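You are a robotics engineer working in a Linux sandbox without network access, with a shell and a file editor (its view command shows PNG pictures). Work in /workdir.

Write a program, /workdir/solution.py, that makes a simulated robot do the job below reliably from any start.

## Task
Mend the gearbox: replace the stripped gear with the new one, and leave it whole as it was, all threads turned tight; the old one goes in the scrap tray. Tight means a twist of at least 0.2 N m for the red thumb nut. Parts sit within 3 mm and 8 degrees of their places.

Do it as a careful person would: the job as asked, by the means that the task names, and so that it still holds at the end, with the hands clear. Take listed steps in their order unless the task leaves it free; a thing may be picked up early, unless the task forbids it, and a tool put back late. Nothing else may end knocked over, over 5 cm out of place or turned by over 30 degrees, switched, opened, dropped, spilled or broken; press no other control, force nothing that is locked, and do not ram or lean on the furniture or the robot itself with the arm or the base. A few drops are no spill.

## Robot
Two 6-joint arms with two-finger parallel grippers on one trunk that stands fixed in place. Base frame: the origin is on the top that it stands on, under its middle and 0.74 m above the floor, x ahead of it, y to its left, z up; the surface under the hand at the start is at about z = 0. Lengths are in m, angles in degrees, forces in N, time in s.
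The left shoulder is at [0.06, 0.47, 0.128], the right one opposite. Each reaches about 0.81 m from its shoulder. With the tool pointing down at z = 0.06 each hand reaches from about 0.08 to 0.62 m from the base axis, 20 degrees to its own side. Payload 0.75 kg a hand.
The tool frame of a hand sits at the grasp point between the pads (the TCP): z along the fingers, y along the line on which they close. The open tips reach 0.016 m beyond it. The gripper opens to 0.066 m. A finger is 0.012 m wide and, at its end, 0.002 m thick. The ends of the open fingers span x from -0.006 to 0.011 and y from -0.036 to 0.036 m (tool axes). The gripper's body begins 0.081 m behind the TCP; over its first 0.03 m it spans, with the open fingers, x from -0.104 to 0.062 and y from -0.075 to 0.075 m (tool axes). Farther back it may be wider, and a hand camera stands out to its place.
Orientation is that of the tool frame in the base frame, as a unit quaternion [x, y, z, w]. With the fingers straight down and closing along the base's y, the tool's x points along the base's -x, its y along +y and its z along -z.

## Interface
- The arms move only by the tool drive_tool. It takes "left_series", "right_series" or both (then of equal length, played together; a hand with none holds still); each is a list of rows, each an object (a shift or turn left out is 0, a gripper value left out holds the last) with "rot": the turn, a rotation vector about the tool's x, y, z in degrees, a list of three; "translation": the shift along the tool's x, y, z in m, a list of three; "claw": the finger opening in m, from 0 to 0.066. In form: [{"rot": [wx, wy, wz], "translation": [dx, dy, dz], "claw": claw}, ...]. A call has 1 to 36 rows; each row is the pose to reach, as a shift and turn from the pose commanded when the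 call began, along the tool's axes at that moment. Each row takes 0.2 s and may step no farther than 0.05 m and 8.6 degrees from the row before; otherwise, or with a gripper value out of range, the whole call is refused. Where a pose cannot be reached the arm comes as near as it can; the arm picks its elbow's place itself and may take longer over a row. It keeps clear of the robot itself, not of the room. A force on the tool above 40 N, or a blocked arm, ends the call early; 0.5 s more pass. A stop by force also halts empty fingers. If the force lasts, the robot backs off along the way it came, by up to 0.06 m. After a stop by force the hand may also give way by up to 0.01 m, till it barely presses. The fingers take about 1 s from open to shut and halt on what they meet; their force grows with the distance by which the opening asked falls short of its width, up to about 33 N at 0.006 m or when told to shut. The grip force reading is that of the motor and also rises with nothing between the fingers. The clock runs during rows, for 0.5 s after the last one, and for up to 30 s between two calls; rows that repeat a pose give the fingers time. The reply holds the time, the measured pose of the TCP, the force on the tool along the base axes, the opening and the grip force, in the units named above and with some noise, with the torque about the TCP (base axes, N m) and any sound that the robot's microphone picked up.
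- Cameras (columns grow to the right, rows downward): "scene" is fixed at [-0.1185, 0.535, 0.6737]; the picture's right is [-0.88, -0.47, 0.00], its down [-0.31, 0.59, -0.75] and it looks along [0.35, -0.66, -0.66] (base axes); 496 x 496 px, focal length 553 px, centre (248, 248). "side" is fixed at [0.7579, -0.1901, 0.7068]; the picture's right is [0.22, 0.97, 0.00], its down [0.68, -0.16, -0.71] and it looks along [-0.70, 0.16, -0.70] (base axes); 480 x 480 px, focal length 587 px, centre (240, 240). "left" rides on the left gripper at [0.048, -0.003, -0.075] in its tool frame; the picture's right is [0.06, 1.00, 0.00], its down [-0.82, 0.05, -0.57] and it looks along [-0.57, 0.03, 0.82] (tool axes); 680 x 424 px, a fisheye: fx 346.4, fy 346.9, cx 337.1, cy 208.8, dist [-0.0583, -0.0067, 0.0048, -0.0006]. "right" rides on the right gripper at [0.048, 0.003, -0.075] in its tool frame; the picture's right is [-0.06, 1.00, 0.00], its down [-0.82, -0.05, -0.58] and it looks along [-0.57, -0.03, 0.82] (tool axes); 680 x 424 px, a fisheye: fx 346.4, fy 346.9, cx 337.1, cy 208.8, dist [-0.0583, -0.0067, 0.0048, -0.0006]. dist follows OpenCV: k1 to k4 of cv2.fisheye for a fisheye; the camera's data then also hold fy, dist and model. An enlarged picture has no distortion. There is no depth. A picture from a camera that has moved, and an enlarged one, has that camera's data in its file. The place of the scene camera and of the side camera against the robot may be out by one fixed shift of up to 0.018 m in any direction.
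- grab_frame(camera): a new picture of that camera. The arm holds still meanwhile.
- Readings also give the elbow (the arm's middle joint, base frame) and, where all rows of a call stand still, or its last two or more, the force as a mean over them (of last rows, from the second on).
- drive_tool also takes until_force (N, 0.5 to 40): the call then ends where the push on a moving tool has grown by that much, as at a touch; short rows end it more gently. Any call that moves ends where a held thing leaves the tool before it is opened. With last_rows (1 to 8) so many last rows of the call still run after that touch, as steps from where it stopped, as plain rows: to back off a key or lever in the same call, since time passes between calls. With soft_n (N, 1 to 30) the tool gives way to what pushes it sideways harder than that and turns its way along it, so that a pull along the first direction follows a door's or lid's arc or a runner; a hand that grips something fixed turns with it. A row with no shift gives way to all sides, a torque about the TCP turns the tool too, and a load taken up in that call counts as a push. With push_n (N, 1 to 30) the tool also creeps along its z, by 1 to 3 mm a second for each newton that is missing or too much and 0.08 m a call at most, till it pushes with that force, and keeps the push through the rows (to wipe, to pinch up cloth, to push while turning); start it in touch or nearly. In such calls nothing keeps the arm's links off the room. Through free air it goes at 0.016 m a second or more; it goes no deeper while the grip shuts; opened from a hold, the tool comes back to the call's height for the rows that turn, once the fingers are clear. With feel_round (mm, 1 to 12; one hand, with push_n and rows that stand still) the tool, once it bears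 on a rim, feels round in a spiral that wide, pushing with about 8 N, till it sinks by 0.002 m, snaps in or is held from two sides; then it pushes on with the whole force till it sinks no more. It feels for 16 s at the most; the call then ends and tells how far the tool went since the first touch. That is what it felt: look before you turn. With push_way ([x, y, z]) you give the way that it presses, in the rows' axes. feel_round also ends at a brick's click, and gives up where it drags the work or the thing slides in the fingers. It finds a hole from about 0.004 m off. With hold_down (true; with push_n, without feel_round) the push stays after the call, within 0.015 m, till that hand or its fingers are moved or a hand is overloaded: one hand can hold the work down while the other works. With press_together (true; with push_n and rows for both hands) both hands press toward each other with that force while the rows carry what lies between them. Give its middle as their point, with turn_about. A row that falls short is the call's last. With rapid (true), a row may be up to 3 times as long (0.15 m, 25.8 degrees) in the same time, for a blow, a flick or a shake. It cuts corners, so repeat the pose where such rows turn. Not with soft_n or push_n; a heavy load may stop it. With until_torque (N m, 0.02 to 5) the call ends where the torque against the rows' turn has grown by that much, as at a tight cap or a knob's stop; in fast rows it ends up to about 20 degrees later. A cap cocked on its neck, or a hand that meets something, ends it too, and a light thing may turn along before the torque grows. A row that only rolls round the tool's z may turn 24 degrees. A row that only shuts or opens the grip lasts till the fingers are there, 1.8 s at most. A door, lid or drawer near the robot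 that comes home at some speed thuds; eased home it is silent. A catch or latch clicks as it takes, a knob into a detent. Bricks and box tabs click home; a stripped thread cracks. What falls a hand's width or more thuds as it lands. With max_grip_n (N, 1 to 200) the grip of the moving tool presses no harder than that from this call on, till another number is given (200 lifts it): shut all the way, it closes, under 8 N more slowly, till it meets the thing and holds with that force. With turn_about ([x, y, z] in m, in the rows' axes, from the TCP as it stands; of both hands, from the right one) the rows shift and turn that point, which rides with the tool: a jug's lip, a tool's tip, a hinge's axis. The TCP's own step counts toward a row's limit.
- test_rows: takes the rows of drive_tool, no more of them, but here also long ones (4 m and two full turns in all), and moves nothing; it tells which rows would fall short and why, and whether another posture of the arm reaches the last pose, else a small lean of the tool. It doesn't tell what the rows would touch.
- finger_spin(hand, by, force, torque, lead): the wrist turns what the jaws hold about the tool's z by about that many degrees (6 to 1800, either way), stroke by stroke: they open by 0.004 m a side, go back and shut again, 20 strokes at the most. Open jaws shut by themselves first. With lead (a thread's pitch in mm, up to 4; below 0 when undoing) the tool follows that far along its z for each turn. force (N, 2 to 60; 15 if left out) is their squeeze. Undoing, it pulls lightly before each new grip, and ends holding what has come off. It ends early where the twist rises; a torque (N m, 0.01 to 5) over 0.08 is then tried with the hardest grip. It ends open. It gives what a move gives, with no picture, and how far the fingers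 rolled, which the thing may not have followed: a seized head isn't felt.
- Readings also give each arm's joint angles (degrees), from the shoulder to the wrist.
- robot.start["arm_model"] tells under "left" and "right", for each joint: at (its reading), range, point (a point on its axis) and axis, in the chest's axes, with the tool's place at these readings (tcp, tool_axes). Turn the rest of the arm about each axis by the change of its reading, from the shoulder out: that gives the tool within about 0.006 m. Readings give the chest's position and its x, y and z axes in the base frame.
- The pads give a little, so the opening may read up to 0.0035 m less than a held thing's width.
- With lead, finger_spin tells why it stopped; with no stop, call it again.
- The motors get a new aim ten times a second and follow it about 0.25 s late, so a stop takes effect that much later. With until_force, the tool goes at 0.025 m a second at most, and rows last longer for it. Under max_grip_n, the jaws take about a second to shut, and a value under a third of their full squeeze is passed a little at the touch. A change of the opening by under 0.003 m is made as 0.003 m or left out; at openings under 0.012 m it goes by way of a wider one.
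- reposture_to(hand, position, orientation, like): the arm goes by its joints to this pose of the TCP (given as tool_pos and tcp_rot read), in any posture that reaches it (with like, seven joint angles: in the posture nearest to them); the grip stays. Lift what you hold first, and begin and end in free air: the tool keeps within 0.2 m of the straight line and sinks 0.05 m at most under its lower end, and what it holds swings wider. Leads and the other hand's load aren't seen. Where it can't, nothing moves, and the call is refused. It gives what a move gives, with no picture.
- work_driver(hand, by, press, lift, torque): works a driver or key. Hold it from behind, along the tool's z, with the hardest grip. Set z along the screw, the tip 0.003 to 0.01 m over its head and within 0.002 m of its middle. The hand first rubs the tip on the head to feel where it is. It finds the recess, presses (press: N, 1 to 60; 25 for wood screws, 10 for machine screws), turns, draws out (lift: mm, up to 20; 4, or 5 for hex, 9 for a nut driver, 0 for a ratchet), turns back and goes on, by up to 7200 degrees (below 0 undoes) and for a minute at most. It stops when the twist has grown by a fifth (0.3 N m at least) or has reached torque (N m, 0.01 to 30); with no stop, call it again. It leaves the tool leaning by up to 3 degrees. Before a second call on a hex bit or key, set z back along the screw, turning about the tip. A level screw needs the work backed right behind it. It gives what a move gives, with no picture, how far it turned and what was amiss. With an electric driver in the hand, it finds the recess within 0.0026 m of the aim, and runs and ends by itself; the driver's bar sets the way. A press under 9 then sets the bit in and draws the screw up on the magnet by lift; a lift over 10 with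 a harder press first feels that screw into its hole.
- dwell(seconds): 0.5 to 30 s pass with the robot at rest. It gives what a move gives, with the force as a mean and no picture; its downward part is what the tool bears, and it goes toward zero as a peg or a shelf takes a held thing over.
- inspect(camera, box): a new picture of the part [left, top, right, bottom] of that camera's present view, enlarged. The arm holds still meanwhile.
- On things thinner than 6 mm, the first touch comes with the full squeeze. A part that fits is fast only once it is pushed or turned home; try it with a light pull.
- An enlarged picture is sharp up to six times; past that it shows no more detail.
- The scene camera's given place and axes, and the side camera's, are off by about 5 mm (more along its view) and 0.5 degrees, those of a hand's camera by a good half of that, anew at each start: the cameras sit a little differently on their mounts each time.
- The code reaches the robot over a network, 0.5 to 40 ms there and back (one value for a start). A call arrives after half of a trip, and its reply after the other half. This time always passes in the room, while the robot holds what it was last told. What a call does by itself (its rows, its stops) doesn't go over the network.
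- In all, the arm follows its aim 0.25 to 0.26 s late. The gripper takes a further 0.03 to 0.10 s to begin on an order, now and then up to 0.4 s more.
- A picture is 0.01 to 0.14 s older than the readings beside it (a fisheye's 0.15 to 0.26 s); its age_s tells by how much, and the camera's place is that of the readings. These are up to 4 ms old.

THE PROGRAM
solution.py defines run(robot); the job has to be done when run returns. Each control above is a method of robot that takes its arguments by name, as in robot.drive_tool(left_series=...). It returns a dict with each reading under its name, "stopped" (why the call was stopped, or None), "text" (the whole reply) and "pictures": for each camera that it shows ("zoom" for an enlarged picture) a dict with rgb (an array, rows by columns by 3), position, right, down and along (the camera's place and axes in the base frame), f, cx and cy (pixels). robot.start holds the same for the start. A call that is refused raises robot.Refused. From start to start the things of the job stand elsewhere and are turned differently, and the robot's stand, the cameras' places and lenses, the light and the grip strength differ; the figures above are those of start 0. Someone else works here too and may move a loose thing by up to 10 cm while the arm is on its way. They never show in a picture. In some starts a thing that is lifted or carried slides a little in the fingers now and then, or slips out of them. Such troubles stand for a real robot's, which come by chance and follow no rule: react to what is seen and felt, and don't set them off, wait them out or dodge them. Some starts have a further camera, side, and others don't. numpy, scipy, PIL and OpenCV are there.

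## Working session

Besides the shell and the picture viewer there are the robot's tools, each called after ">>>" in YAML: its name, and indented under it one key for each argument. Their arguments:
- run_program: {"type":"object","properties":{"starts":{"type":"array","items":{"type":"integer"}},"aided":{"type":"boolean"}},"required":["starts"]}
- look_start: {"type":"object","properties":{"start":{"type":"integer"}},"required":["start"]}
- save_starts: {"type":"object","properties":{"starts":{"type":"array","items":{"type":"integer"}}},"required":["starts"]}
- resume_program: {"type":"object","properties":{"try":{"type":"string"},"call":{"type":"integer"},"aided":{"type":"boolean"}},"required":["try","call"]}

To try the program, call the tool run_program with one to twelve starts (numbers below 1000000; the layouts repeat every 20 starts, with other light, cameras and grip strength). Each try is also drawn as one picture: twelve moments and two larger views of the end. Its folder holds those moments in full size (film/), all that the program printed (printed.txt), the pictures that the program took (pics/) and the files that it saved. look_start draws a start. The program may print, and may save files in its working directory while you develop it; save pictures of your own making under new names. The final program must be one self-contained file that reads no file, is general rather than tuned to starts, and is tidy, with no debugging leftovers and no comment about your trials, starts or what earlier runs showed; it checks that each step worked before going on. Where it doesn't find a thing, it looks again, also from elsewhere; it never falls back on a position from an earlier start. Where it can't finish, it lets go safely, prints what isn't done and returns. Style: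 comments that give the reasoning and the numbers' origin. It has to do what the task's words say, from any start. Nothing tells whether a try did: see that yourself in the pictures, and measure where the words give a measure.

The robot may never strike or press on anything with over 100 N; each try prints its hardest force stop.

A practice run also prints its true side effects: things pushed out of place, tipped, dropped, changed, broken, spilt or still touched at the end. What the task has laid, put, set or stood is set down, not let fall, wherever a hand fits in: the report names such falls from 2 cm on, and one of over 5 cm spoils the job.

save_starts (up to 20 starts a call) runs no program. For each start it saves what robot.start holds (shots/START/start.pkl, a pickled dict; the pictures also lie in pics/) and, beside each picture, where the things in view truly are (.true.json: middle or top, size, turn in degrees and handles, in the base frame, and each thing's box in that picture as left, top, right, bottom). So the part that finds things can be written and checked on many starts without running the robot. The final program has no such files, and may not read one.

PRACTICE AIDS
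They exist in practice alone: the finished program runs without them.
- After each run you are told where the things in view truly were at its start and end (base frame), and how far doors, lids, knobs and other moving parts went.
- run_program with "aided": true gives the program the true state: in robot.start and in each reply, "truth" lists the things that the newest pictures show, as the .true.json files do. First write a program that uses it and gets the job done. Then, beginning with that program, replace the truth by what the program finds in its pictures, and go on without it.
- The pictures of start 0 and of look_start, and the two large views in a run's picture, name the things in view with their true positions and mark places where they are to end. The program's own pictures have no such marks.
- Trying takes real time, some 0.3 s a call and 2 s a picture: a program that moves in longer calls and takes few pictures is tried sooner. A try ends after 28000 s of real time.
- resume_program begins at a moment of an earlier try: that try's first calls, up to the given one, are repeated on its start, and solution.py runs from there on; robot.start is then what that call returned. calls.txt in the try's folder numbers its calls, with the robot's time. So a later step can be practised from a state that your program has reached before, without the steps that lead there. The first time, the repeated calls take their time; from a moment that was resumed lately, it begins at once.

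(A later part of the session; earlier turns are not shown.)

```bash
cd /workdir/dev; wc -l src/*.py *.py; cat build.sh; cat src/10_geometry.py src/20_view.py
```

```text
   117 src/10_geometry.py
   219 src/20_view.py
   214 src/30_models.py
   231 src/50_arm.py
   306 src/60_sight.py
   216 src/70_plan.py
   477 src/80_job.py
    10 an1.py
    10 an2.py
    29 an3.py
    39 ba0.py
    84 ba1.py
    24 base0.py
    40 dbg.py
    56 drop.py
    25 e1.py
    20 e10.py
    16 e11.py
    21 e12.py
     6 e13.py
    39 e2.py
    12 e3.py
    25 e4.py
    40 e5.py
    14 e6.py
    25 e7.py
    10 e8.py
    29 e9.py
     6 ed.py
    11 fall.py
    41 fing.py
    33 fing2.py
    19 fing3.py
    41 full.py
    42 geo.py
    11 hv.py
    48 hx.py
    28 kin.py
    11 mont.py
    14 mv.py
    29 plan.py
    12 plot.py
    19 t1.py
    51 t2.py
    47 xlib.py
  2817 total
#!/bin/bash
# build.sh [experiment.py [checkpoint.pkl]]: sources + experiment -> solution.py
cd /workdir; cat dev/src/*.py > solution.py
if [ -n "$1" ]; then cat dev/hx.py >> solution.py
 if [ -n "$2" ]; then python3 -c "import base64,zlib,sys;print('BLOB=%r'%base64.b64encode(zlib.compress(open('$2','rb').read())).decode())" >> solution.py; else echo "BLOB=None" >> solution.py; fi
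 cat $1 >> solution.py; fi
python3 -m py_compile solution.py && rm -rf __pycache__
import cv2
import numpy as np
from scipy import ndimage
from scipy.spatial.transform import Rotation

UP = np.array([0.0, 0.0, 1.0])
DEG = np.pi / 180


class Trouble(Exception):
    """A step did not work. The caller tries again or gives the job up."""


# ---------------------------------------------------------------- rigid motions

def frame(turn=None, at=(0, 0, 0)):
    """4 x 4 pose from a rotation matrix and a position."""
    pose = np.eye(4)
    if turn is not None:
        pose[:3, :3] = turn
    pose[:3, 3] = at
    return pose


def rotation(vector):
    return cv2.Rodrigues(np.asarray(vector, float))[0]


def rotvec(matrix):
    return Rotation.from_matrix(matrix[:3, :3]).as_rotvec()


def flat(x, y, z=0.0, yaw=0.0):
    """Pose of something that stands level, turned by yaw."""
    return frame(rotation([0, 0, yaw]), (x, y, z))


def yaw_of(pose):
    return np.arctan2(pose[1, 0] - pose[0, 1], pose[0, 0] + pose[1, 1])


def tilt_of(pose):
    return np.arccos(np.clip(pose[2, 2], -1, 1))


def inverse(pose):
    return frame(pose[:3, :3].T, -pose[:3, :3].T @ pose[:3, 3])


def carry(pose, points):
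    return np.asarray(points, float) @ pose[:3, :3].T + pose[:3, 3]


def raised(pose, height):
    return frame(pose[:3, :3], pose[:3, 3] + height * UP)


def nudged(pose, step):
    """The pose shifted by step[:3] and turned about its own origin by step[3:]."""
    return frame(rotation(step[3:6]) @ pose[:3, :3], pose[:3, 3] + step[:3])


def gap(goal, pose):
    """The step that nudged() needs to bring pose to goal."""
    return np.r_[goal[:3, 3] - pose[:3, 3], rotvec(goal[:3, :3] @ pose[:3, :3].T)]


def squared_up(matrix):
    u, _, v = np.linalg.svd(np.asarray(matrix, float))
    return u @ v


def norm(v):
    return np.linalg.norm(v, axis=-1)


def wrapped(angle, period=2 * np.pi):
    return (angle + period / 2) % period - period / 2


def jacobian(fun, x, step=1e-5):
    base = fun(x)
    return base, np.stack([(fun(x + step * e) - base) / step for e in np.eye(len(x))], -1)


def lattice(*axes):
    """All combinations of the axes' values, one to a row."""
    return np.stack(np.meshgrid(*axes, indexing="ij"), -1).reshape(-1, len(axes)).astype(float)


def span(reach, step):
    """Values from -reach to reach, with 0 among them."""
    n = int(np.ceil(reach / step - 1e-9))
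    return np.arange(-n, n + 1) * step


class Belief:
    """One joint Gaussian estimate of all that the pictures calibrate, in named blocks."""

    def __init__(self):
        self.x, self.cov, self.blocks = np.zeros(0), np.zeros((0, 0)), {}

    def add(self, name, spread):
        self.blocks[name] = slice(len(self.x), len(self.x) + len(spread))
        self.x, self.cov = np.pad(self.x, (0, len(spread))), np.pad(self.cov, (0, len(spread)))
        self.loosen(name, spread)

    def of(self, name, x=None):
        return (self.x if x is None else x)[self.blocks[name]]

    def loosen(self, name, spread, keep=1.0):
        """Keeps that share of a block's value and adds fresh uncertainty to it."""
        block = self.blocks[name]
        self.x[block] *= keep
        self.cov[block] *= keep
        self.cov[:, block] *= keep
        self.cov[block, block] += np.diag(np.square(spread))


# ---------------------------------------------------------------- pictures

class View:
    """One picture with its lens. `pose` is the camera's place: as read, until a better one is known."""

    def __init__(self, picture):
        self.rgb = cv2.GaussianBlur(picture["rgb"].astype(np.float32), (0, 0), 0.6)
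        self.size = np.array(self.rgb.shape[1::-1])
        axes = np.array([picture["right"], picture["down"], picture["along"]]).T
        self.pose = frame(squared_up(axes), picture["position"])
        self.focal = np.array([picture["f"], picture.get("fy", picture["f"])])
        self.centre = np.array([picture["cx"], picture["cy"]]) - 0.5  # array indices name the pixels' middles
        self.dist = picture["dist"] if picture.get("model") == "fisheye" else None
        self.free = np.ones(self.rgb.shape[:2], np.uint8)
        self.fits = []  # DEV
        if self.dist is not None:
            # The fisheye's round border lies about 345 px from its centre.
            self.free[:] = 0
            cv2.circle(self.free, tuple(int(c) for c in self.centre), 330, 1, -1)

    def _bend(self, angle):
        a, k = angle * angle, self.dist
        return 1 + a * (k[0] + a * (k[1] + a * (k[2] + a * k[3])))

    def pixels(self, points):
        """Where points, given in the camera's frame, lie in the picture."""
        xy, z = points[..., :2], points[..., 2:]
        if self.dist is None:
            return self.centre + self.focal * xy / np.maximum(z, 1e-4)
        radius = norm(xy)[..., None] + 1e-12
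        angle = np.minimum(np.arctan2(radius, z), 1.5)
        return self.centre + self.focal * xy / radius * angle * self._bend(angle)

    def project(self, points):
        """The same for points in the base frame."""
        return self.pixels(carry(inverse(self.pose), points))

    def ground(self, pixels, height):
        """Where the pixels' rays meet the level plane at that height."""
        xy = (np.asarray(pixels, float) - self.centre) / self.focal
        radius = norm(xy)[..., None] + 1e-12
        angle = np.arctan(radius)
        if self.dist is not None:
            for _ in range(8):
                angle = radius / self._bend(angle)
        rays = np.concatenate([xy / radius * np.sin(angle), np.cos(angle)], -1) @ self.pose[:3, :3].T
        return self.pose[:3, 3] + rays * (height - self.pose[2, 3]) / np.minimum(rays[..., 2:], -1e-3)

    def colours(self, pixels):
        p = np.asarray(pixels, np.float32).reshape(-1, 2)
        grid = np.pad(p, ((0, -len(p) % 256), (0, 0))).reshape(-1, 256, 2)  # remap wants a picture-shaped map
        found = cv2.remap(self.rgb, grid, None, cv2.INTER_LINEAR, borderMode=cv2.BORDER_REPLICATE)
        return found.reshape(-1, 3)[:len(p)].reshape(np.shape(pixels)[:-1] + (3,))

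    def shows(self, pixels, margin=3):
        """Which pixels lie in the picture and are not hidden by the hand or its load."""
        inside = np.all((pixels >= margin) & (pixels < self.size - margin), -1)
        p = np.clip(pixels, 0, self.size - 1).astype(int)
        return inside & (self.free[p[..., 1], p[..., 0]] > 0)

    def hide(self, points, grow=3):
        """Marks the convex hull of points (base frame) as hidden."""
        hull = cv2.convexHull(np.clip(self.project(points), -5000, 5000).astype(np.int32))
        cv2.fillConvexPoly(self.free, hull, 0)
        cv2.polylines(self.free, [hull], True, 0, 2 * grow)


def light(rgb):
    return rgb.mean(-1) + 8


def tint(rgb, name):
    """How strongly a colour leans to a hue, whatever the brightness (grey is 0)."""
    r, g, b = rgb[..., 0], rgb[..., 1], rgb[..., 2]
    lead = {"green": lambda: g - np.maximum(r, b), "blue": lambda: b - np.maximum(r, g),
            "red": lambda: r - np.maximum(g, b), "yellow": lambda: np.minimum(r, g) - b}[name]()
    return lead / light(rgb)


def is_mat(rgb):
    return (tint(rgb, "green") > 0.12) & (light(rgb) > 35)


# ---------------------------------------------------------------- fitting outlines

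# Kinds of edge: the mix of red, green and blue that falls from inside to
# outside, and a test of the colours on the two sides. The further kind "any"
# takes whatever change of colour it meets.
EDGE_KINDS = {
    "on_mat": ((0.5, -1, 0.5), lambda i, o: is_mat(o) & (tint(i, "green") < 0.6 * tint(o, "green"))),
    "pale": ((0.33, 0.34, 0.33), lambda i, o: (light(i) > 1.3 * light(o)) & (tint(i, "yellow") < 0.2)
             & (np.maximum(tint(o, "blue"), tint(o, "red")) < 0.3)),
    "brass": ((0.5, 0.5, -1), lambda i, o: (tint(i, "yellow") > 0.08) & (tint(o, "yellow") < 0.6 * tint(i, "yellow"))),
    "blue": ((-0.5, -0.5, 1), lambda i, o: (tint(i, "blue") > 0.25) & (tint(o, "blue") < 0.6 * tint(i, "blue"))),
    "red": ((1, -0.5, -0.5), lambda i, o: (tint(i, "red") > 0.4) & (tint(o, "red") < 0.5 * tint(i, "red"))),
    "dark": ((-0.33, -0.34, -0.33), lambda i, o: light(o) > 1.25 * light(i)),
}


class Edges:
    """Points on a model's edges, each with its tangent, its outward side and its kind."""

    FIELDS = ("points", "along", "out", "kind")

    def __init__(self, pieces):
        for k, name in enumerate(self.FIELDS):
            setattr(self, name, np.concatenate([piece[k] for piece in pieces]))

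    def only(self, keep):
        return Edges([[getattr(self, name)[keep] for name in self.FIELDS]])

    def moved(self, pose):
        turn = pose[:3, :3].T
        return carry(pose, self.points), self.along @ turn, self.out @ turn, self.kind


def edge_piece(points, along, out, kind):
    along, out = np.broadcast_to(along, points.shape), np.broadcast_to(out, points.shape)
    return points, along, out, np.array([kind] * len(points), object)


def line_edge(a, b, out, kind, spacing=0.003):
    a, b = np.asarray(a, float), np.asarray(b, float)
    n = max(2, int(norm(b - a) / spacing))
    return edge_piece(a + (np.arange(n)[:, None] + 0.5) / n * (b - a), (b - a) / norm(b - a), np.array(out, float), kind)


def radial(angles):
    return np.c_[np.cos(angles), np.sin(angles), 0 * angles]


def hole_edge(centre, radius, n=12):
    out = radial(np.arange(n) * 2 * np.pi / n)
    return edge_piece(centre + radius * out, np.cross(UP, out), -out, "any")


def seek_edges(view, edges, reach):
    """Searches across edges (camera frame). Gives the pixels found, their normals, and which were found and shown."""
    at = view.pixels(edges.points)
    along = view.pixels(edges.points + 1e-4 * edges.along) - at
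    along /= norm(along)[:, None] + 1e-12
    normal = np.c_[-along[:, 1], along[:, 0]]
    normal *= np.sign(np.sum(normal * (view.pixels(edges.points + 1e-4 * edges.out) - at), 1))[:, None]
    # Half-pixel steps; the slope is taken over 2 px and the two sides' colours 2.5 px away.
    offsets = np.arange(-reach - 3, reach + 3.01, 0.5)
    across = at[:, None] + offsets[:, None] * normal[:, None]
    profile = sum(view.colours(across + s * along[:, None]) for s in (-0.8, 0, 0.8)) / 3
    slope, allowed = np.zeros((len(at), len(offsets) - 10)), np.zeros((len(at), len(offsets) - 10), bool)
    for kind in set(edges.kind):
        these = edges.kind == kind
        p = profile[these]
        change = p[:, 3:-7] - p[:, 7:-3]
        if kind == "any":
            slope[these], allowed[these] = norm(change) / np.sqrt(3), True
        else:
            mix, test = EDGE_KINDS[kind]
            slope[these], allowed[these] = change @ np.array(mix, np.float32), test(p[:, :-10], p[:, 10:])
    offsets = offsets[5:-5]
    peak = (slope[:, 1:-1] >= slope[:, :-2]) & (slope[:, 1:-1] > slope[:, 2:]) & (slope[:, 1:-1] > 3)
    score = slope[:, 1:-1] * (peak & allowed[:, 1:-1]) / (1 + (offsets[1:-1] / reach) ** 2)
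    rows, best = np.arange(len(at)), score.argmax(1) + 1
    a, b, c = (slope[rows, best + k] for k in (-1, 0, 1))
    shift = offsets[best] + 0.25 * (a - c) / np.minimum(a - 2 * b + c, -1e-6)
    found = at + np.clip(shift, -reach, reach)[:, None] * normal
    shown = view.shows(at) & (profile.min((1, 2)) < 240)  # where all is burnt out to white, no edge can show
    return found, normal, (score.max(1) > 0) & view.shows(found) & shown, shown


class Fit:
    """Result of fit_edges: parameters, their covariance, and how many and what share of the edges were met."""

    def __init__(self, x, cov, met=0, share=0.0):
        self.x, self.cov, self.met, self.share = x, cov, met, share


def fit_edges(view, models, place, x, cov, reaches, guess=None):
    """Moves rigid bodies until their edges lie on the picture's.

    place(x) gives each body's pose in the camera's frame, and its model gives
    its Edges as an eye at some place sees them. x and cov are the prior;
    `reaches` are the search ranges in pixels, round by round.
    """
    prior, mean = np.linalg.inv(cov), x
    x = np.array(x if guess is None else guess, float)
    for reach in reaches:
        poses = place(x)
        bodies = [model(inverse(pose)[:3, 3]) for model, pose in zip(models, poses)]
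        found, normal, valid, shown = seek_edges(view, Edges([b.moved(p) for b, p in zip(bodies, poses)]), reach)
        if valid.sum() < 8:
            return Fit(mean, cov)

        def misses(v):
            points = np.vstack([carry(pose, body.points) for body, pose in zip(bodies, place(v))])
            return np.sum((view.pixels(points) - found) * normal, 1)

        miss, slope = jacobian(misses, x)
        for scale in np.maximum(0.5, reach * np.array([0.5, 0.3, 0.15])):
            # Robust weights: a wrong edge far from the model has almost no pull.
            # Neighbouring samples share their errors, so each counts as 1.5 px at best.
            weight = valid / (1 + (miss / scale) ** 2) ** 2 / max(scale, 1.5) ** 2
            information = slope.T @ (slope * weight[:, None]) + prior
            x = x - np.linalg.solve(information, slope.T @ (weight * miss) + prior @ (x - mean))
            miss = misses(x)
    met = valid & (np.abs(miss) < 1.0)
    fit = Fit(x, np.linalg.inv(information), int(met.sum()), met.sum() / max(shown.sum(), 1))
    fit.debug = (view.pixels(np.vstack([carry(p, b.points) for b, p in zip(bodies, place(x))])), valid, shown, miss)  # DEV
    return fit


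def outline_scores(view, edges, poses, across):
    """For each pose (camera frame): how plainly the colour changes across the model's edges, from 0 to 1."""
    samples = np.stack([edges.points - across * edges.out, edges.points + across * edges.out])
    at = view.pixels(np.einsum("nij,kpj->knpi", poses[:, :3, :3], samples, optimize=True) + poses[:, None, :3, 3])
    inside, outside = view.colours(at)
    change, shown = norm(inside - outside), view.shows(at).all(0)
    # A pose that shows few of its edges must not win by chance.
    return (change / (change + 0.3 * light(inside + outside)) * shown).sum(1) / (shown.sum(1) + 0.15 * len(edges.points))
```

```bash
cd /workdir/dev; cat src/30_models.py src/50_arm.py
```

```text
# ---------------------------------------------------------------- solids

# A solid is an upright prism with a rounded rectangle as its plan:
# (x, y, half length, half width, rounding radius, bottom, top). The rounding
# adds to the rectangle, so a cylinder has half sizes of zero.

def pillar(x, y, radius, bottom, top):
    return x, y, 0.0, 0.0, radius, bottom, top


def block(x0, x1, y0, y1, bottom, top):
    return (x0 + x1) / 2, (y0 + y1) / 2, (x1 - x0) / 2, (y1 - y0) / 2, 0.0, bottom, top


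def plan_distances(solids, points):
    """Seen from above: the distance of each point (column) from each solid (row); below zero inside."""
    s = np.asarray(solids, float)[:, None]
    side = np.abs(points[:, :2] - s[..., :2]) - s[..., 2:4]
    return norm(np.maximum(side, 0)) + np.minimum(side.max(-1), 0) - s[..., 4]


def hidden_by(solids, eye, points, margin=0.001):
    """Which points the solids hide from an eye above them: each sight line is tried at several heights."""
    hidden = np.zeros(len(points), bool)
    ray = (eye - points) / np.maximum(eye[2] - points[:, 2:], 1e-3)
    for x, y, dx, dy, radius, bottom, top in solids:
        heights = np.linspace(bottom, top, 2 + int((top - bottom) / 0.004))[:, None]
        climb = heights - points[:, 2]
        side = np.abs(points[:, :2] + climb[..., None] * ray[:, :2] - (x, y)) - (dx, dy)
        hidden |= ((climb > 0.0015) & (norm(np.maximum(side, 0)) < radius + margin)).any(0)
    return hidden


def skin(solids, spacing=0.008):
    """Points on the upper and lower rims of the solids."""
    points = []
    for x, y, dx, dy, radius, bottom, top in solids:
        out = radial(np.arange(24) * 15 * DEG + 0.01)[:, :2]
        corners = (x, y) + np.sign(out) * (dx, dy) + radius * out
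        for a, b in zip(corners, np.roll(corners, -1, 0)):
            line = np.linspace(a, b, int(np.ceil(norm(b - a) / spacing)), endpoint=False)
            points += [(*p, z) for p in line for z in (bottom, top)]
    return np.array(points)


def box_outline(eye, centre, half, top, bottom, kind, corner=0.0, spacing=0.003):
    """Outline of a level box: its foot on the sides that face the eye, its top on the others."""
    pieces = []
    for axis in (0, 1):
        for sign in (-1, 1):
            out, along = sign * np.eye(3)[axis], np.eye(3)[1 - axis] * (half[1 - axis] - corner - 0.0005)
            middle = np.r_[centre, 0] + out * half[axis]
            middle[2] = bottom if (eye - middle) @ out > 0 else top
            pieces.append(line_edge(middle - along, middle + along, out, kind, spacing))
    return pieces


# ---------------------------------------------------------------- the gearbox

# All sizes in this section and the next were measured in close pictures.
# Gearbox frame: on the bench under the bridge's middle, y along the bridge
# toward the motor's end, x toward the motor's side.
STUD_Y, STUD_TOP, POST_TOP = (0.084, -0.084), 0.092, 0.065
SHAFT_Y, SHAFT_TOP, SHOULDER_Z = (0.034, -0.002, -0.038), 0.076, (0.020, 0.031, 0.042)
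BRIDGE_TOP = 0.074
FIXTURE = [block(-0.044, 0.099, -0.126, 0.126, 0.0, 0.008), block(-0.044, 0.042, -0.126, 0.126, 0.0, 0.014)]  # plate; blocks and bolts
CASE_SOLIDS = [pillar(0, y, 0.0075, 0.014, POST_TOP) for y in STUD_Y] \
    + [pillar(0, y, 0.003, POST_TOP, STUD_TOP) for y in STUD_Y] \
    + [pillar(0, y, 0.007, 0.014, z) for y, z in zip(SHAFT_Y, SHOULDER_Z)] \
    + [pillar(0, y, 0.003, z, SHAFT_TOP) for y, z in zip(SHAFT_Y, SHOULDER_Z)] \
    + [block(0.028, 0.095, 0.046, 0.079, 0.010, 0.043), block(-0.013, 0.028, 0.057, 0.067, 0.020, 0.031)]  # motor, worm
# The robot's own camera mast, and an arm's foot with the room that the robot's guard keeps round it.
MAST = [pillar(0, 0, 0.046, 0, 0.035), pillar(0, 0, 0.035, 0, 0.075), pillar(0, 0, 0.022, 0, 0.9)]
FOOT = [pillar(0, 0, 0.118, 0, 0.03), pillar(0, 0, 0.092, 0, 0.17)]
# The six brass blocks leave the case 1.4 mm of play each way: (x, y, half sizes).
BLOCKS = [(x, y, 0.0042, 0.0133) for x in (-0.0374, 0.0374) for y in (-0.026, 0.026)] \
    + [(0.0, y, 0.0123, 0.0042) for y in (-0.1035, 0.1035)]


def fixture_edges(eye):
    pieces = box_outline(eye, (0.0275, 0), (0.0714, 0.1259), 0.007, 0.002, "on_mat")
    for x, y, dx, dy in BLOCKS:
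        pieces += box_outline(eye, (x, y), (dx, dy), 0.0145, 0.0145, "brass", spacing=0.002)
    return Edges(pieces)


def case_edges(eye):
    return Edges(box_outline(eye, (0, 0), (0.032, 0.098), 0.014, 0.014, "pale", 0.008, 0.002))


# ---------------------------------------------------------------- the loose parts

# A part's frame lies in the middle of its underside, with z up.

class Wheel:
    """A toothed or lobed disc with a bore. Its teeth reach from the height `foot` up to `thickness`.

    `profile` is half a tooth: (radius, share of the pitch from its middle).
    """

    def __init__(self, teeth, profile, foot, thickness, solids, **sizes):
        self.__dict__.update(sizes)
        self.period, self.foot, self.thickness = 2 * np.pi / teeth, foot, thickness
        self.solids, self.height = solids, solids[-1][-1]
        self.plan = solids[:1]
        radius, share = np.array(profile).T
        self.radii = np.tile(np.r_[radius[::-1], radius], teeth)
        self.angles = (np.arange(teeth)[:, None] + np.r_[-share[::-1], share]).ravel() * self.period
        corners = self.radii[:, None] * radial(self.angles)
        step = np.roll(corners, -1, 0) - corners
        along = step / norm(step)[:, None]
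        self.rim = Edges([edge_piece(corners + step / 2, along, np.cross(along, UP), "any")])

    def edges(self, eye):
        """The upper rim and the bore, and the lower rim where the sight line passes the teeth."""
        probe = self.rim.points + 0.0003 * self.rim.out
        sight = probe + np.linspace(0, (self.thickness - self.foot) / eye[2], 8)[:, None, None] * (eye - probe)
        rim = np.interp(np.arctan2(sight[..., 1], sight[..., 0]), self.angles, self.radii, period=2 * np.pi)
        foot = self.rim.only((norm(sight[..., :2]) > rim).all(0) & (np.sum((eye - probe) * self.rim.out, 1) > 0.1 * eye[2]))
        edges = Edges([foot.moved(flat(0, 0, self.foot)), self.rim.moved(flat(0, 0, self.thickness)),
                       hole_edge(self.height * UP, 0.0033, 24)])
        return edges.only(~hidden_by(self.solids[1:], eye, edges.points)) if self.solids[1:] else edges


# `across` is the width where the fingers take it, `tip_height` how high their
# ends stay over its underside, and `grip_height` the middle of what they touch.
# A gear is taken by its pinion or hexagon hub, which no neighbour covers.
TEETH = 34, [(0.0265, 0.125), (0.0237, 0.37)]
LOBES = 8, [(0.0139, 0.04), (0.0139, 0.13), (0.0132, 0.27), (0.0127, 0.42)]
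GEAR = Wheel(*TEETH, 0.0, 0.010, [pillar(0, 0, 0.0265, 0, 0.010), pillar(0, 0, 0.012, 0.010, 0.022)],
             across=0.019, tip_height=0.0118, grip_height=0.017, pin_top=SHAFT_TOP)
NUT = Wheel(*LOBES, 0.006, 0.015, [pillar(0, 0, 0.014, 0, 0.015)],
            across=0.026, tip_height=0.0025, grip_height=0.0105, pin_top=STUD_TOP)
# The same, fallen upside down: the gear stands on its hub and is taken by its rim, and the nut shows its collar.
GEAR.upturned = Wheel(*TEETH, 0.012, 0.022, [pillar(0, 0, 0.0265, 0, 0.022)],
                      across=0.0515, tip_height=0.0125, grip_height=0.017)
NUT.upturned = Wheel(*LOBES, 0.0, 0.009, [pillar(0, 0, 0.014, 0, 0.009), pillar(0, 0, 0.007, 0.009, 0.015)],
                     across=0.026, tip_height=0.0015, grip_height=0.005)


class Bridge:
    """The bearing bridge, along y. Its label lies toward +y, and its holes fit that way only."""
    period, height, thickness, across, tip_height, grip_height = 2 * np.pi, 0.009, 0.009, 0.030, 0.0013, 0.005
    pin_top = STUD_TOP
    solids = plan = [(0, 0, 0.005, 0.088, 0.010, 0, 0.009)]
    label = lattice(span(0.003, 0.003), 0.059 + span(0.008, 0.004), [0.009])
    holes = [hole_edge(np.array([0, y, 0.009]), 0.0034) for y in STUD_Y + SHAFT_Y]

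    def edges(self, eye):
        return Edges(box_outline(eye, (0, 0), (0.015, 0.098), 0.0085, 0.0005, "blue", 0.010) + self.holes)


class Tray:
    period, height, thickness, floor = np.pi, 0.030, 0.030, 0.004
    plan = [block(-0.065, 0.065, -0.055, 0.055, 0, 0.03)]
    solids = [block(x, x + 0.006, -0.055, 0.055, 0, 0.03) for x in (-0.065, 0.059)] \
        + [block(-0.065, 0.065, y, y + 0.006, 0, 0.03) for y in (-0.055, 0.049)]

    def edges(self, eye):
        return Edges(box_outline(eye, (0, 0), (0.065, 0.055), 0.030, 0.0, "red", 0.004, 0.004))


BRIDGE, TRAY = Bridge(), Tray()
BRIDGE.upturned = BRIDGE


# ---------------------------------------------------------------- the hand

# The finger's outline in the tool frame, triangulated from pictures at several
# openings: (x, y outward from the pad's face, z).
TIP_FRONT, TIP_BACK = (0.0087, -0.0001, 0.0152), (-0.0012, -0.0001, 0.0152)
OUTER_EDGE = (0.0087, 0.0018, 0.0152), (0.0135, 0.0122, -0.0088)
INNER_EDGE_END = (-0.0142, 0.0035, -0.0208)
TIP = np.array([0.0037, 0.0, 0.0156])  # the middle between the fingers' ends
TIP_HALF_WIDTH = 0.005
# Sections of a finger, (z, x from, x to, y from, y to), and the boxes of the
# hand's body, (x, y and z ranges), both read from side views.
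FINGER_SECTIONS = np.array([(0.0156, -0.0012, 0.0087, 0, 0.002), (-0.039, -0.021, 0.023, 0.005, 0.025),
                            (-0.050, -0.023, 0.031, 0.006, 0.0265), (-0.072, -0.016, 0.024, 0.007, 0.0265)])
BODY_BOXES = [((-0.016, 0.025), (-0.075, 0.075), (-0.100, -0.070)),  # rail
              ((0.025, 0.064), (-0.012, 0.012), (-0.092, -0.068)),  # camera
              ((-0.110, -0.036), (-0.025, 0.025), (-0.142, -0.096)),  # housing on the back
              ((-0.036, 0.030), (-0.030, 0.030), (-0.230, -0.085))]  # motor and wrist
BODY_POINTS = np.vstack([lattice(*[np.linspace(a, b, 2 + int((b - a) / d)) for (a, b), d in zip(box, (0.014, 0.014, 0.05))])
                         for box in BODY_BOXES])
# Points all round a finger, closer together than a stud is thick.
FINGER_SKIN = np.vstack([skin([block(*[np.interp(-z, -FINGER_SECTIONS[:, 0], c) for c in FINGER_SECTIONS.T[1:]], z, z)], 0.005)[::2]
                         for z in np.linspace(0.0156, -0.072, 23)])


def on_finger(points, side, width):
    return (np.asarray(points, float) + (0, width / 2, 0)) * (1, side, 1)


def finger_edges(width):
    pieces = []
    for side in (-1, 1):
        front, back, end, a, b = on_finger([TIP_FRONT, TIP_BACK, INNER_EDGE_END, *OUTER_EDGE], side, width)
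        pieces += [line_edge(a, b, (0.5, side * 0.5, 0.5), "dark", 0.001),
                   line_edge(front - [0.001, 0, 0], back + [0.001, 0, 0], (0, -side * 0.7, 0.7), "dark", 0.0007),
                   line_edge(back, end, (-0.7, -side * 0.7, 0), "dark", 0.0015)]
    return Edges(pieces)


def hide_fingers(view, tool, width):
    """Masks both fingers, each as a blade and a root."""
    blade = [TIP_FRONT, TIP_BACK, OUTER_EDGE[0], (0.0165, 0.019, -0.024), (-0.0175, 0.0044, -0.030), (-0.0285, 0.0075, -0.060)]
    root = [(0.0165, 0.005, -0.024), (0.020, 0.005, -0.032), (0.020, 0.030, -0.032), (0.020, 0.070, -0.032),
            (-0.0285, 0.0075, -0.060), (0.015, 0.070, -0.068), (0.015, 0.008, -0.068)]
    for side in (-1, 1):
        for shape in (blade, root):
            view.hide(carry(tool, on_finger(shape, side, width)))


# ---------------------------------------------------------------- the arms

LOG = []  # DEV
def about(axis, angles):
    """Rotation matrices about the y (1) or z (2) axis, for any shape of angles."""
    a, b = (axis + 1) % 3, (axis + 2) % 3
    turn = np.zeros(np.shape(angles) + (3, 3))
    turn[..., axis, axis] = 1
    turn[..., a, a] = turn[..., b, b] = np.cos(angles)
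    turn[..., b, a] = np.sin(angles)
    turn[..., a, b] = -turn[..., b, a]
    return turn


def hand_turn(yaw, lean=0.0):
    """Tool orientation. At yaw 0 the fingers close along y and the camera is on the -x side.

    A lean turns the tool about the closing line, so the pads stay upright;
    above zero it moves the wrist away from the camera's side.
    """
    return about(2, yaw) @ about(1, np.pi + np.asarray(lean))


class Chain:
    """Kinematics of one arm (waist, shoulder, elbow, roll, pitch, roll), sized from the robot's own model."""

    JOINTS = [0, 1, 3, 4, 5, 6]  # the third of the seven readings is a dummy
    # The robot's guard against itself halts the waist at 77 degrees and the elbow
    # from 154, and near zero pitch the two rolls fall into line. Plans keep clear of all three.
    WAIST_LIMIT, ELBOW_LIMIT, LEAST_PITCH = 75 * DEG, 148 * DEG, 15 * DEG

    def __init__(self, start, side):
        model = start["arm_model"][side]
        points = np.array(model["point"])[self.JOINTS]
        self.shoulder = points[1] + start["chest position"]
        self.sense = np.sign(model["axis"][0][2])
        upper = points[2] - points[1]
        self.upper, self.fore, self.hand = norm(upper), norm(points[4] - points[2]), norm(model["tcp"] - points[4])
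        ahead = np.cross(model["axis"][1], UP)
        self.crook = np.arctan2(upper @ ahead, upper[2]) - model["at"][1] * DEG
        self.low, self.high = (np.radians(model["range"])[self.JOINTS] + (4 * DEG, -4 * DEG)).T
        self.high[0], self.high[2], self.low[4] = self.WAIST_LIMIT, self.ELBOW_LIMIT, self.LEAST_PITCH

    def links(self, q):
        """The elbow's and the wrist's places and the tool's orientation."""
        waist = about(2, self.sense * q[0])
        forearm = waist @ about(1, q[1] + q[2])
        elbow = self.shoulder + self.upper * waist @ (np.sin(q[1] + self.crook), 0, np.cos(q[1] + self.crook))
        turn = forearm @ about(2, self.sense * q[3]) @ about(1, q[4]) @ about(2, self.sense * q[5])
        return elbow, elbow + self.fore * forearm[:, 2], turn

    def pose(self, q):
        _, wrist, turn = self.links(q)
        return frame(turn, wrist + self.hand * turn[:, 2])

    def joints(self, poses):
        """Joint angles, elbow up, for one pose or a stack. Out of reach, the arm comes out straight."""
        x, y, z = np.moveaxis(poses[..., :3, 3] - self.hand * poses[..., :3, 2] - self.shoulder, -1, 0)
        a, b, waist = self.upper, self.fore, np.arctan2(y, x)
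        bend = np.arccos(np.clip((x * x + y * y + z * z - a * a - b * b) / (2 * a * b), -1, 1))
        rise = np.arctan2(np.hypot(x, y), z) - np.arctan2(b * np.sin(bend), a + b * np.cos(bend))
        w = np.swapaxes(about(2, waist) @ about(1, rise + bend), -1, -2) @ poses[..., :3, :3]
        rolls = np.arctan2(w[..., 1, 2], w[..., 0, 2]), np.arctan2(w[..., 2, 1], -w[..., 2, 0])
        return np.stack([self.sense * waist, rise - self.crook, bend + self.crook,
                         self.sense * rolls[0], np.arccos(np.clip(w[..., 2, 2], -1, 1)), self.sense * rolls[1]], -1)

    def allows(self, q, leeway=0.0):
        bent = q[..., 2] - self.crook > 25 * DEG - 10 * leeway  # a nearly straight arm cannot correct its reach
        return np.all((q >= self.low - leeway) & (q <= self.high + leeway), -1) & bent & (np.abs(q[..., 3]) < 80 * DEG)


class Arm:
    """Moves one arm by its joints, allowing for their friction and for what the pictures calibrate.

    The true joint angles are the read ones plus offsets that stay the same
    through a job. What these do not explain is a small "local" error of the
    tool's pose, which is forgotten as the hand moves on.
    """

    LOCAL = np.r_[[0.0006] * 3, [0.15 * DEG] * 3]

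    def __init__(self, robot, side, belief):
        self.robot, self.side, self.belief = robot, side, belief
        self.chain = Chain(robot.start, side)
        belief.add((side, "joints"), np.radians([0.6, 0.6, 0.7, 2.5, 2.5, 2.5]))
        belief.add((side, "mount"), [0.003] * 3 + [0.005] * 3)
        belief.add((side, "local"), self.LOCAL)
        self.sign = s = 1 if side == "left" else -1
        self.mount = frame(squared_up([[s * 0.060, -0.8165, -0.5743], [0.9982, s * 0.049, s * 0.0347], [0, -0.5753, 0.818]]),
                           (0.0477, -s * 0.003, -0.075))
        self.q = self.goal = None
        self.note(robot.start)
        self.aim, self.aim_known = self.q + self.sag(self.q), False
        # How far an aim must lead before its joint slides, backward and forward; every free move refines it.
        self.slip = np.outer((-1, 1), np.radians([0.15, 0.9, 0.5, 0.15, 0.25, 0.25]))

    def note(self, reply):
        """Takes in a reply. Joint angles (read to 0.1 degree) and tool pose (0.1 mm) refine each other."""
        q = np.radians(reply[self.side + "_joint angles"])[Chain.JOINTS]
        read = frame(Rotation.from_quat(reply[self.side + "_tcp_rot"]).as_matrix(), reply[self.side + "_tool_pos"])
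        miss, slope = jacobian(lambda v: np.repeat([1e4, 500], 3) * gap(read, self.chain.pose(v)), q)
        q -= np.linalg.solve(slope.T @ slope + np.eye(6) / (0.1 * DEG) ** 2, slope.T @ miss)
        if self.q is not None:
            keep = np.exp(-norm(q - self.q) / (40 * DEG))
            self.belief.loosen((self.side, "local"), self.LOCAL * np.sqrt(1 - keep ** 2), keep)
        self.q, self.width = q, reply[self.side + "_width"]
        self.stopped = "was stopped by force" if reply.get("stopped") else "could not reach" if "out of reach" in reply.get("text", "") else None
        self.force, self.torque = np.array(reply[self.side + "_force"]), np.array(reply[self.side + "_torque"])

    def tool_at(self, q, x=None):
        return nudged(self.chain.pose(q + self.belief.of((self.side, "joints"), x)), self.belief.of((self.side, "local"), x))

    @property
    def tool(self):
        return self.tool_at(self.q)

    def lens(self, x=None):
        """The camera's pose in the tool's frame."""
        return nudged(self.mount, self.belief.of((self.side, "mount"), x))

    def joints_for(self, goals):
        local = self.belief.of((self.side, "local"))
        goals = np.array(goals, float)
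        goals[..., :3, :3] = rotation(-local[3:]) @ goals[..., :3, :3]
        goals[..., :3, 3] -= local[:3]
        return self.chain.joints(goals) - self.belief.of((self.side, "joints"))

    def play(self, aims, claw=None):
        """Sends joint aims as rows, cut finer where a step is more than a row may take.

        With a `claw`, the arm first eases off, so that the hand does not
        spring or creep, and the fingers move before the aims follow.
        """
        path = [self.aim]
        for aim in ([] if claw is None else [self.eased()] * 2) + list(aims):
            step = gap(self.chain.pose(aim), self.chain.pose(path[-1]))
            most = 23 * DEG if np.array_equal(aim[:5], path[-1][:5]) else 8 * DEG
            path += list(np.linspace(path[-1], aim, 1 + int(max(1, np.ceil(norm(step[:3]) / 0.045), np.ceil(norm(step[3:]) / most))))[1:])
        for first in range(1, len(path), 36):
            origin, rows, turn = inverse(self.chain.pose(self.aim)), [], np.zeros(3)
            for aim in path[first:first + 36]:
                step = origin @ self.chain.pose(aim)
                short = rotvec(step)
                turn = min(short, short * (1 - 2 * np.pi / max(norm(short), 1e-9)), key=lambda v: norm(v - turn))
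                rows.append({"translation": step[:3, 3].round(6).tolist(), "rot": np.degrees(turn).round(4).tolist()})
            if claw is not None and first == 1:
                next(row for before, row in zip(rows, rows[1:]) if row == before)["claw"] = float(claw)
            self.note(self.robot.drive_tool(**{self.side + "_series": rows}))
            self.aim = aim.copy()
            LOG.append((self.side, np.array(path[first - 1:first + 36]), self.q, self.force, self.torque, self.width, self.stopped))  # DEV
            if self.stopped:
                self.aim, self.aim_known = self.q, False  # the robot now aims about where the tool stands
                return

    def restate_aim(self):
        """Rows count from the robot's last aim, which it never tells. In free air, this sets it outright."""
        pose = self.chain.pose(self.q + self.sag(self.q))
        try:
            self.note(self.robot.reposture_to(hand=self.side, position=pose[:3, 3].tolist(), like=np.degrees(np.insert(self.q, 2, 0)).tolist(),
                                              orientation=Rotation.from_matrix(pose[:3, :3]).as_quat().tolist()))
            self.aim, self.aim_known = self.chain.joints(pose), True
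        except self.robot.Refused:
            pass  # the guess is near enough to go on with, and the next crossing tries again

    def sag(self, q):
        """Aim minus angle that holds the arm's weight, from the shoulder's and the elbow's lag at many reaches."""
        upper, fore = np.sin(q[1] + self.chain.crook), np.sin(q[1] + q[2])
        return np.radians([0, -0.85 * upper - 0.95 * fore, -0.3 * fore, 0, 0, 0])

    def eased(self):
        """The aim in the middle of the joints' friction, at which the tool pushes on nothing."""
        return self.q + self.sag(self.q) + self.slip.mean(0)

    def give(self):
        """How far to aim past a touch for a light push: half a degree at the shoulder or elbow, some 3 to 6 N."""
        rates = (self.joints_for(raised(self.tool, 0.001)) - self.q)[1:3] / 0.001
        return np.clip(0.5 * DEG / np.abs(rates).max(), 0.0015, 0.004)

    def follow(self, path, touching=False, rest=2, claw=None):
        """Leads the joints along a path, each aim running ahead of its joint by the slip.

        With a `claw` the fingers move first. At the end `rest` rows hold still,
        and unless the tool is `touching` something, the lag left refines the slip.
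        """
        self.goal, stands, way, aims = self.tool_at(path[-1]), self.q, np.full(6, -1), []
        lead = (self.aim if claw is None else self.eased()) - self.q - self.sag(self.q)
        lead = np.clip(lead, *(self.slip + 0.15 * np.outer((1, -1), self.slip[1] - self.slip[0])))
        for q in path:
            moves = np.abs(q - stands) > np.radians([0.04, 0.06, 0.06, 0.12, 0.12, 0.2])
            way, stands = np.where(moves, q > stands, way), np.where(moves, q, stands)
            lead = np.where(moves, self.slip[way, range(6)], lead)
            if not aims and len(path) > 1:
                aims.append(self.q + self.sag(self.q) + lead)  # take up the slack first, so that all joints start together
            aims.append(stands + self.sag(stands) + lead)
        self.play(aims + aims[-1:] * rest, claw)
        if not touching and not self.stopped:
            lag = self.aim - self.q - self.sag(self.q)
            for j in np.flatnonzero(way >= 0):
                self.slip[way[j], j] += 0.5 * (lag[j] - self.slip[way[j], j])
            lack = np.maximum(self.slip[0] - self.slip[1] + 0.1 * DEG, 0)
            self.slip += np.outer((-0.5, 0.5), lack)

    def line(self, goal, step=0.02, **options):
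        """Moves the tool straight to a pose, `step` metres to a row."""
        start = self.tool
        way = gap(goal, start)
        n = int(max(1, np.ceil(norm(way[:3]) / step), np.ceil(norm(way[3:]) / (6 * DEG))))
        self.follow(self.joints_for([nudged(start, way * (k + 1) / n) for k in range(n)]), **options)

    def settle(self, goal, across=0.0008, tries=6):
        """Works the tool onto a pose in free air. Says whether it is there, to `across` sideways."""
        for n in range(tries + 1):
            miss = gap(goal @ frame(at=TIP), self.tool @ frame(at=TIP))
            there = norm(miss[:2]) < across and abs(miss[2]) < 2 * across and norm(miss[3:]) < 0.4 * DEG + 5 * across
            if there or n == tries or self.stopped:
                return there
            self.follow([self.joints_for(goal)])

    def grip(self, opening):
        self.play([], opening)

    def picture(self):
        """A new picture, with the fingers masked. The pause lets the picture's age pass with the arm at rest."""
        self.note(self.robot.dwell(seconds=0.5))
        view = View(self.robot.grab_frame(camera=self.side)["pictures"][self.side])
        view.arm, view.q, view.width = self, self.q, self.width
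        view.pose = self.tool @ self.lens()
        hide_fingers(view, self.tool, self.width)
        return view
```

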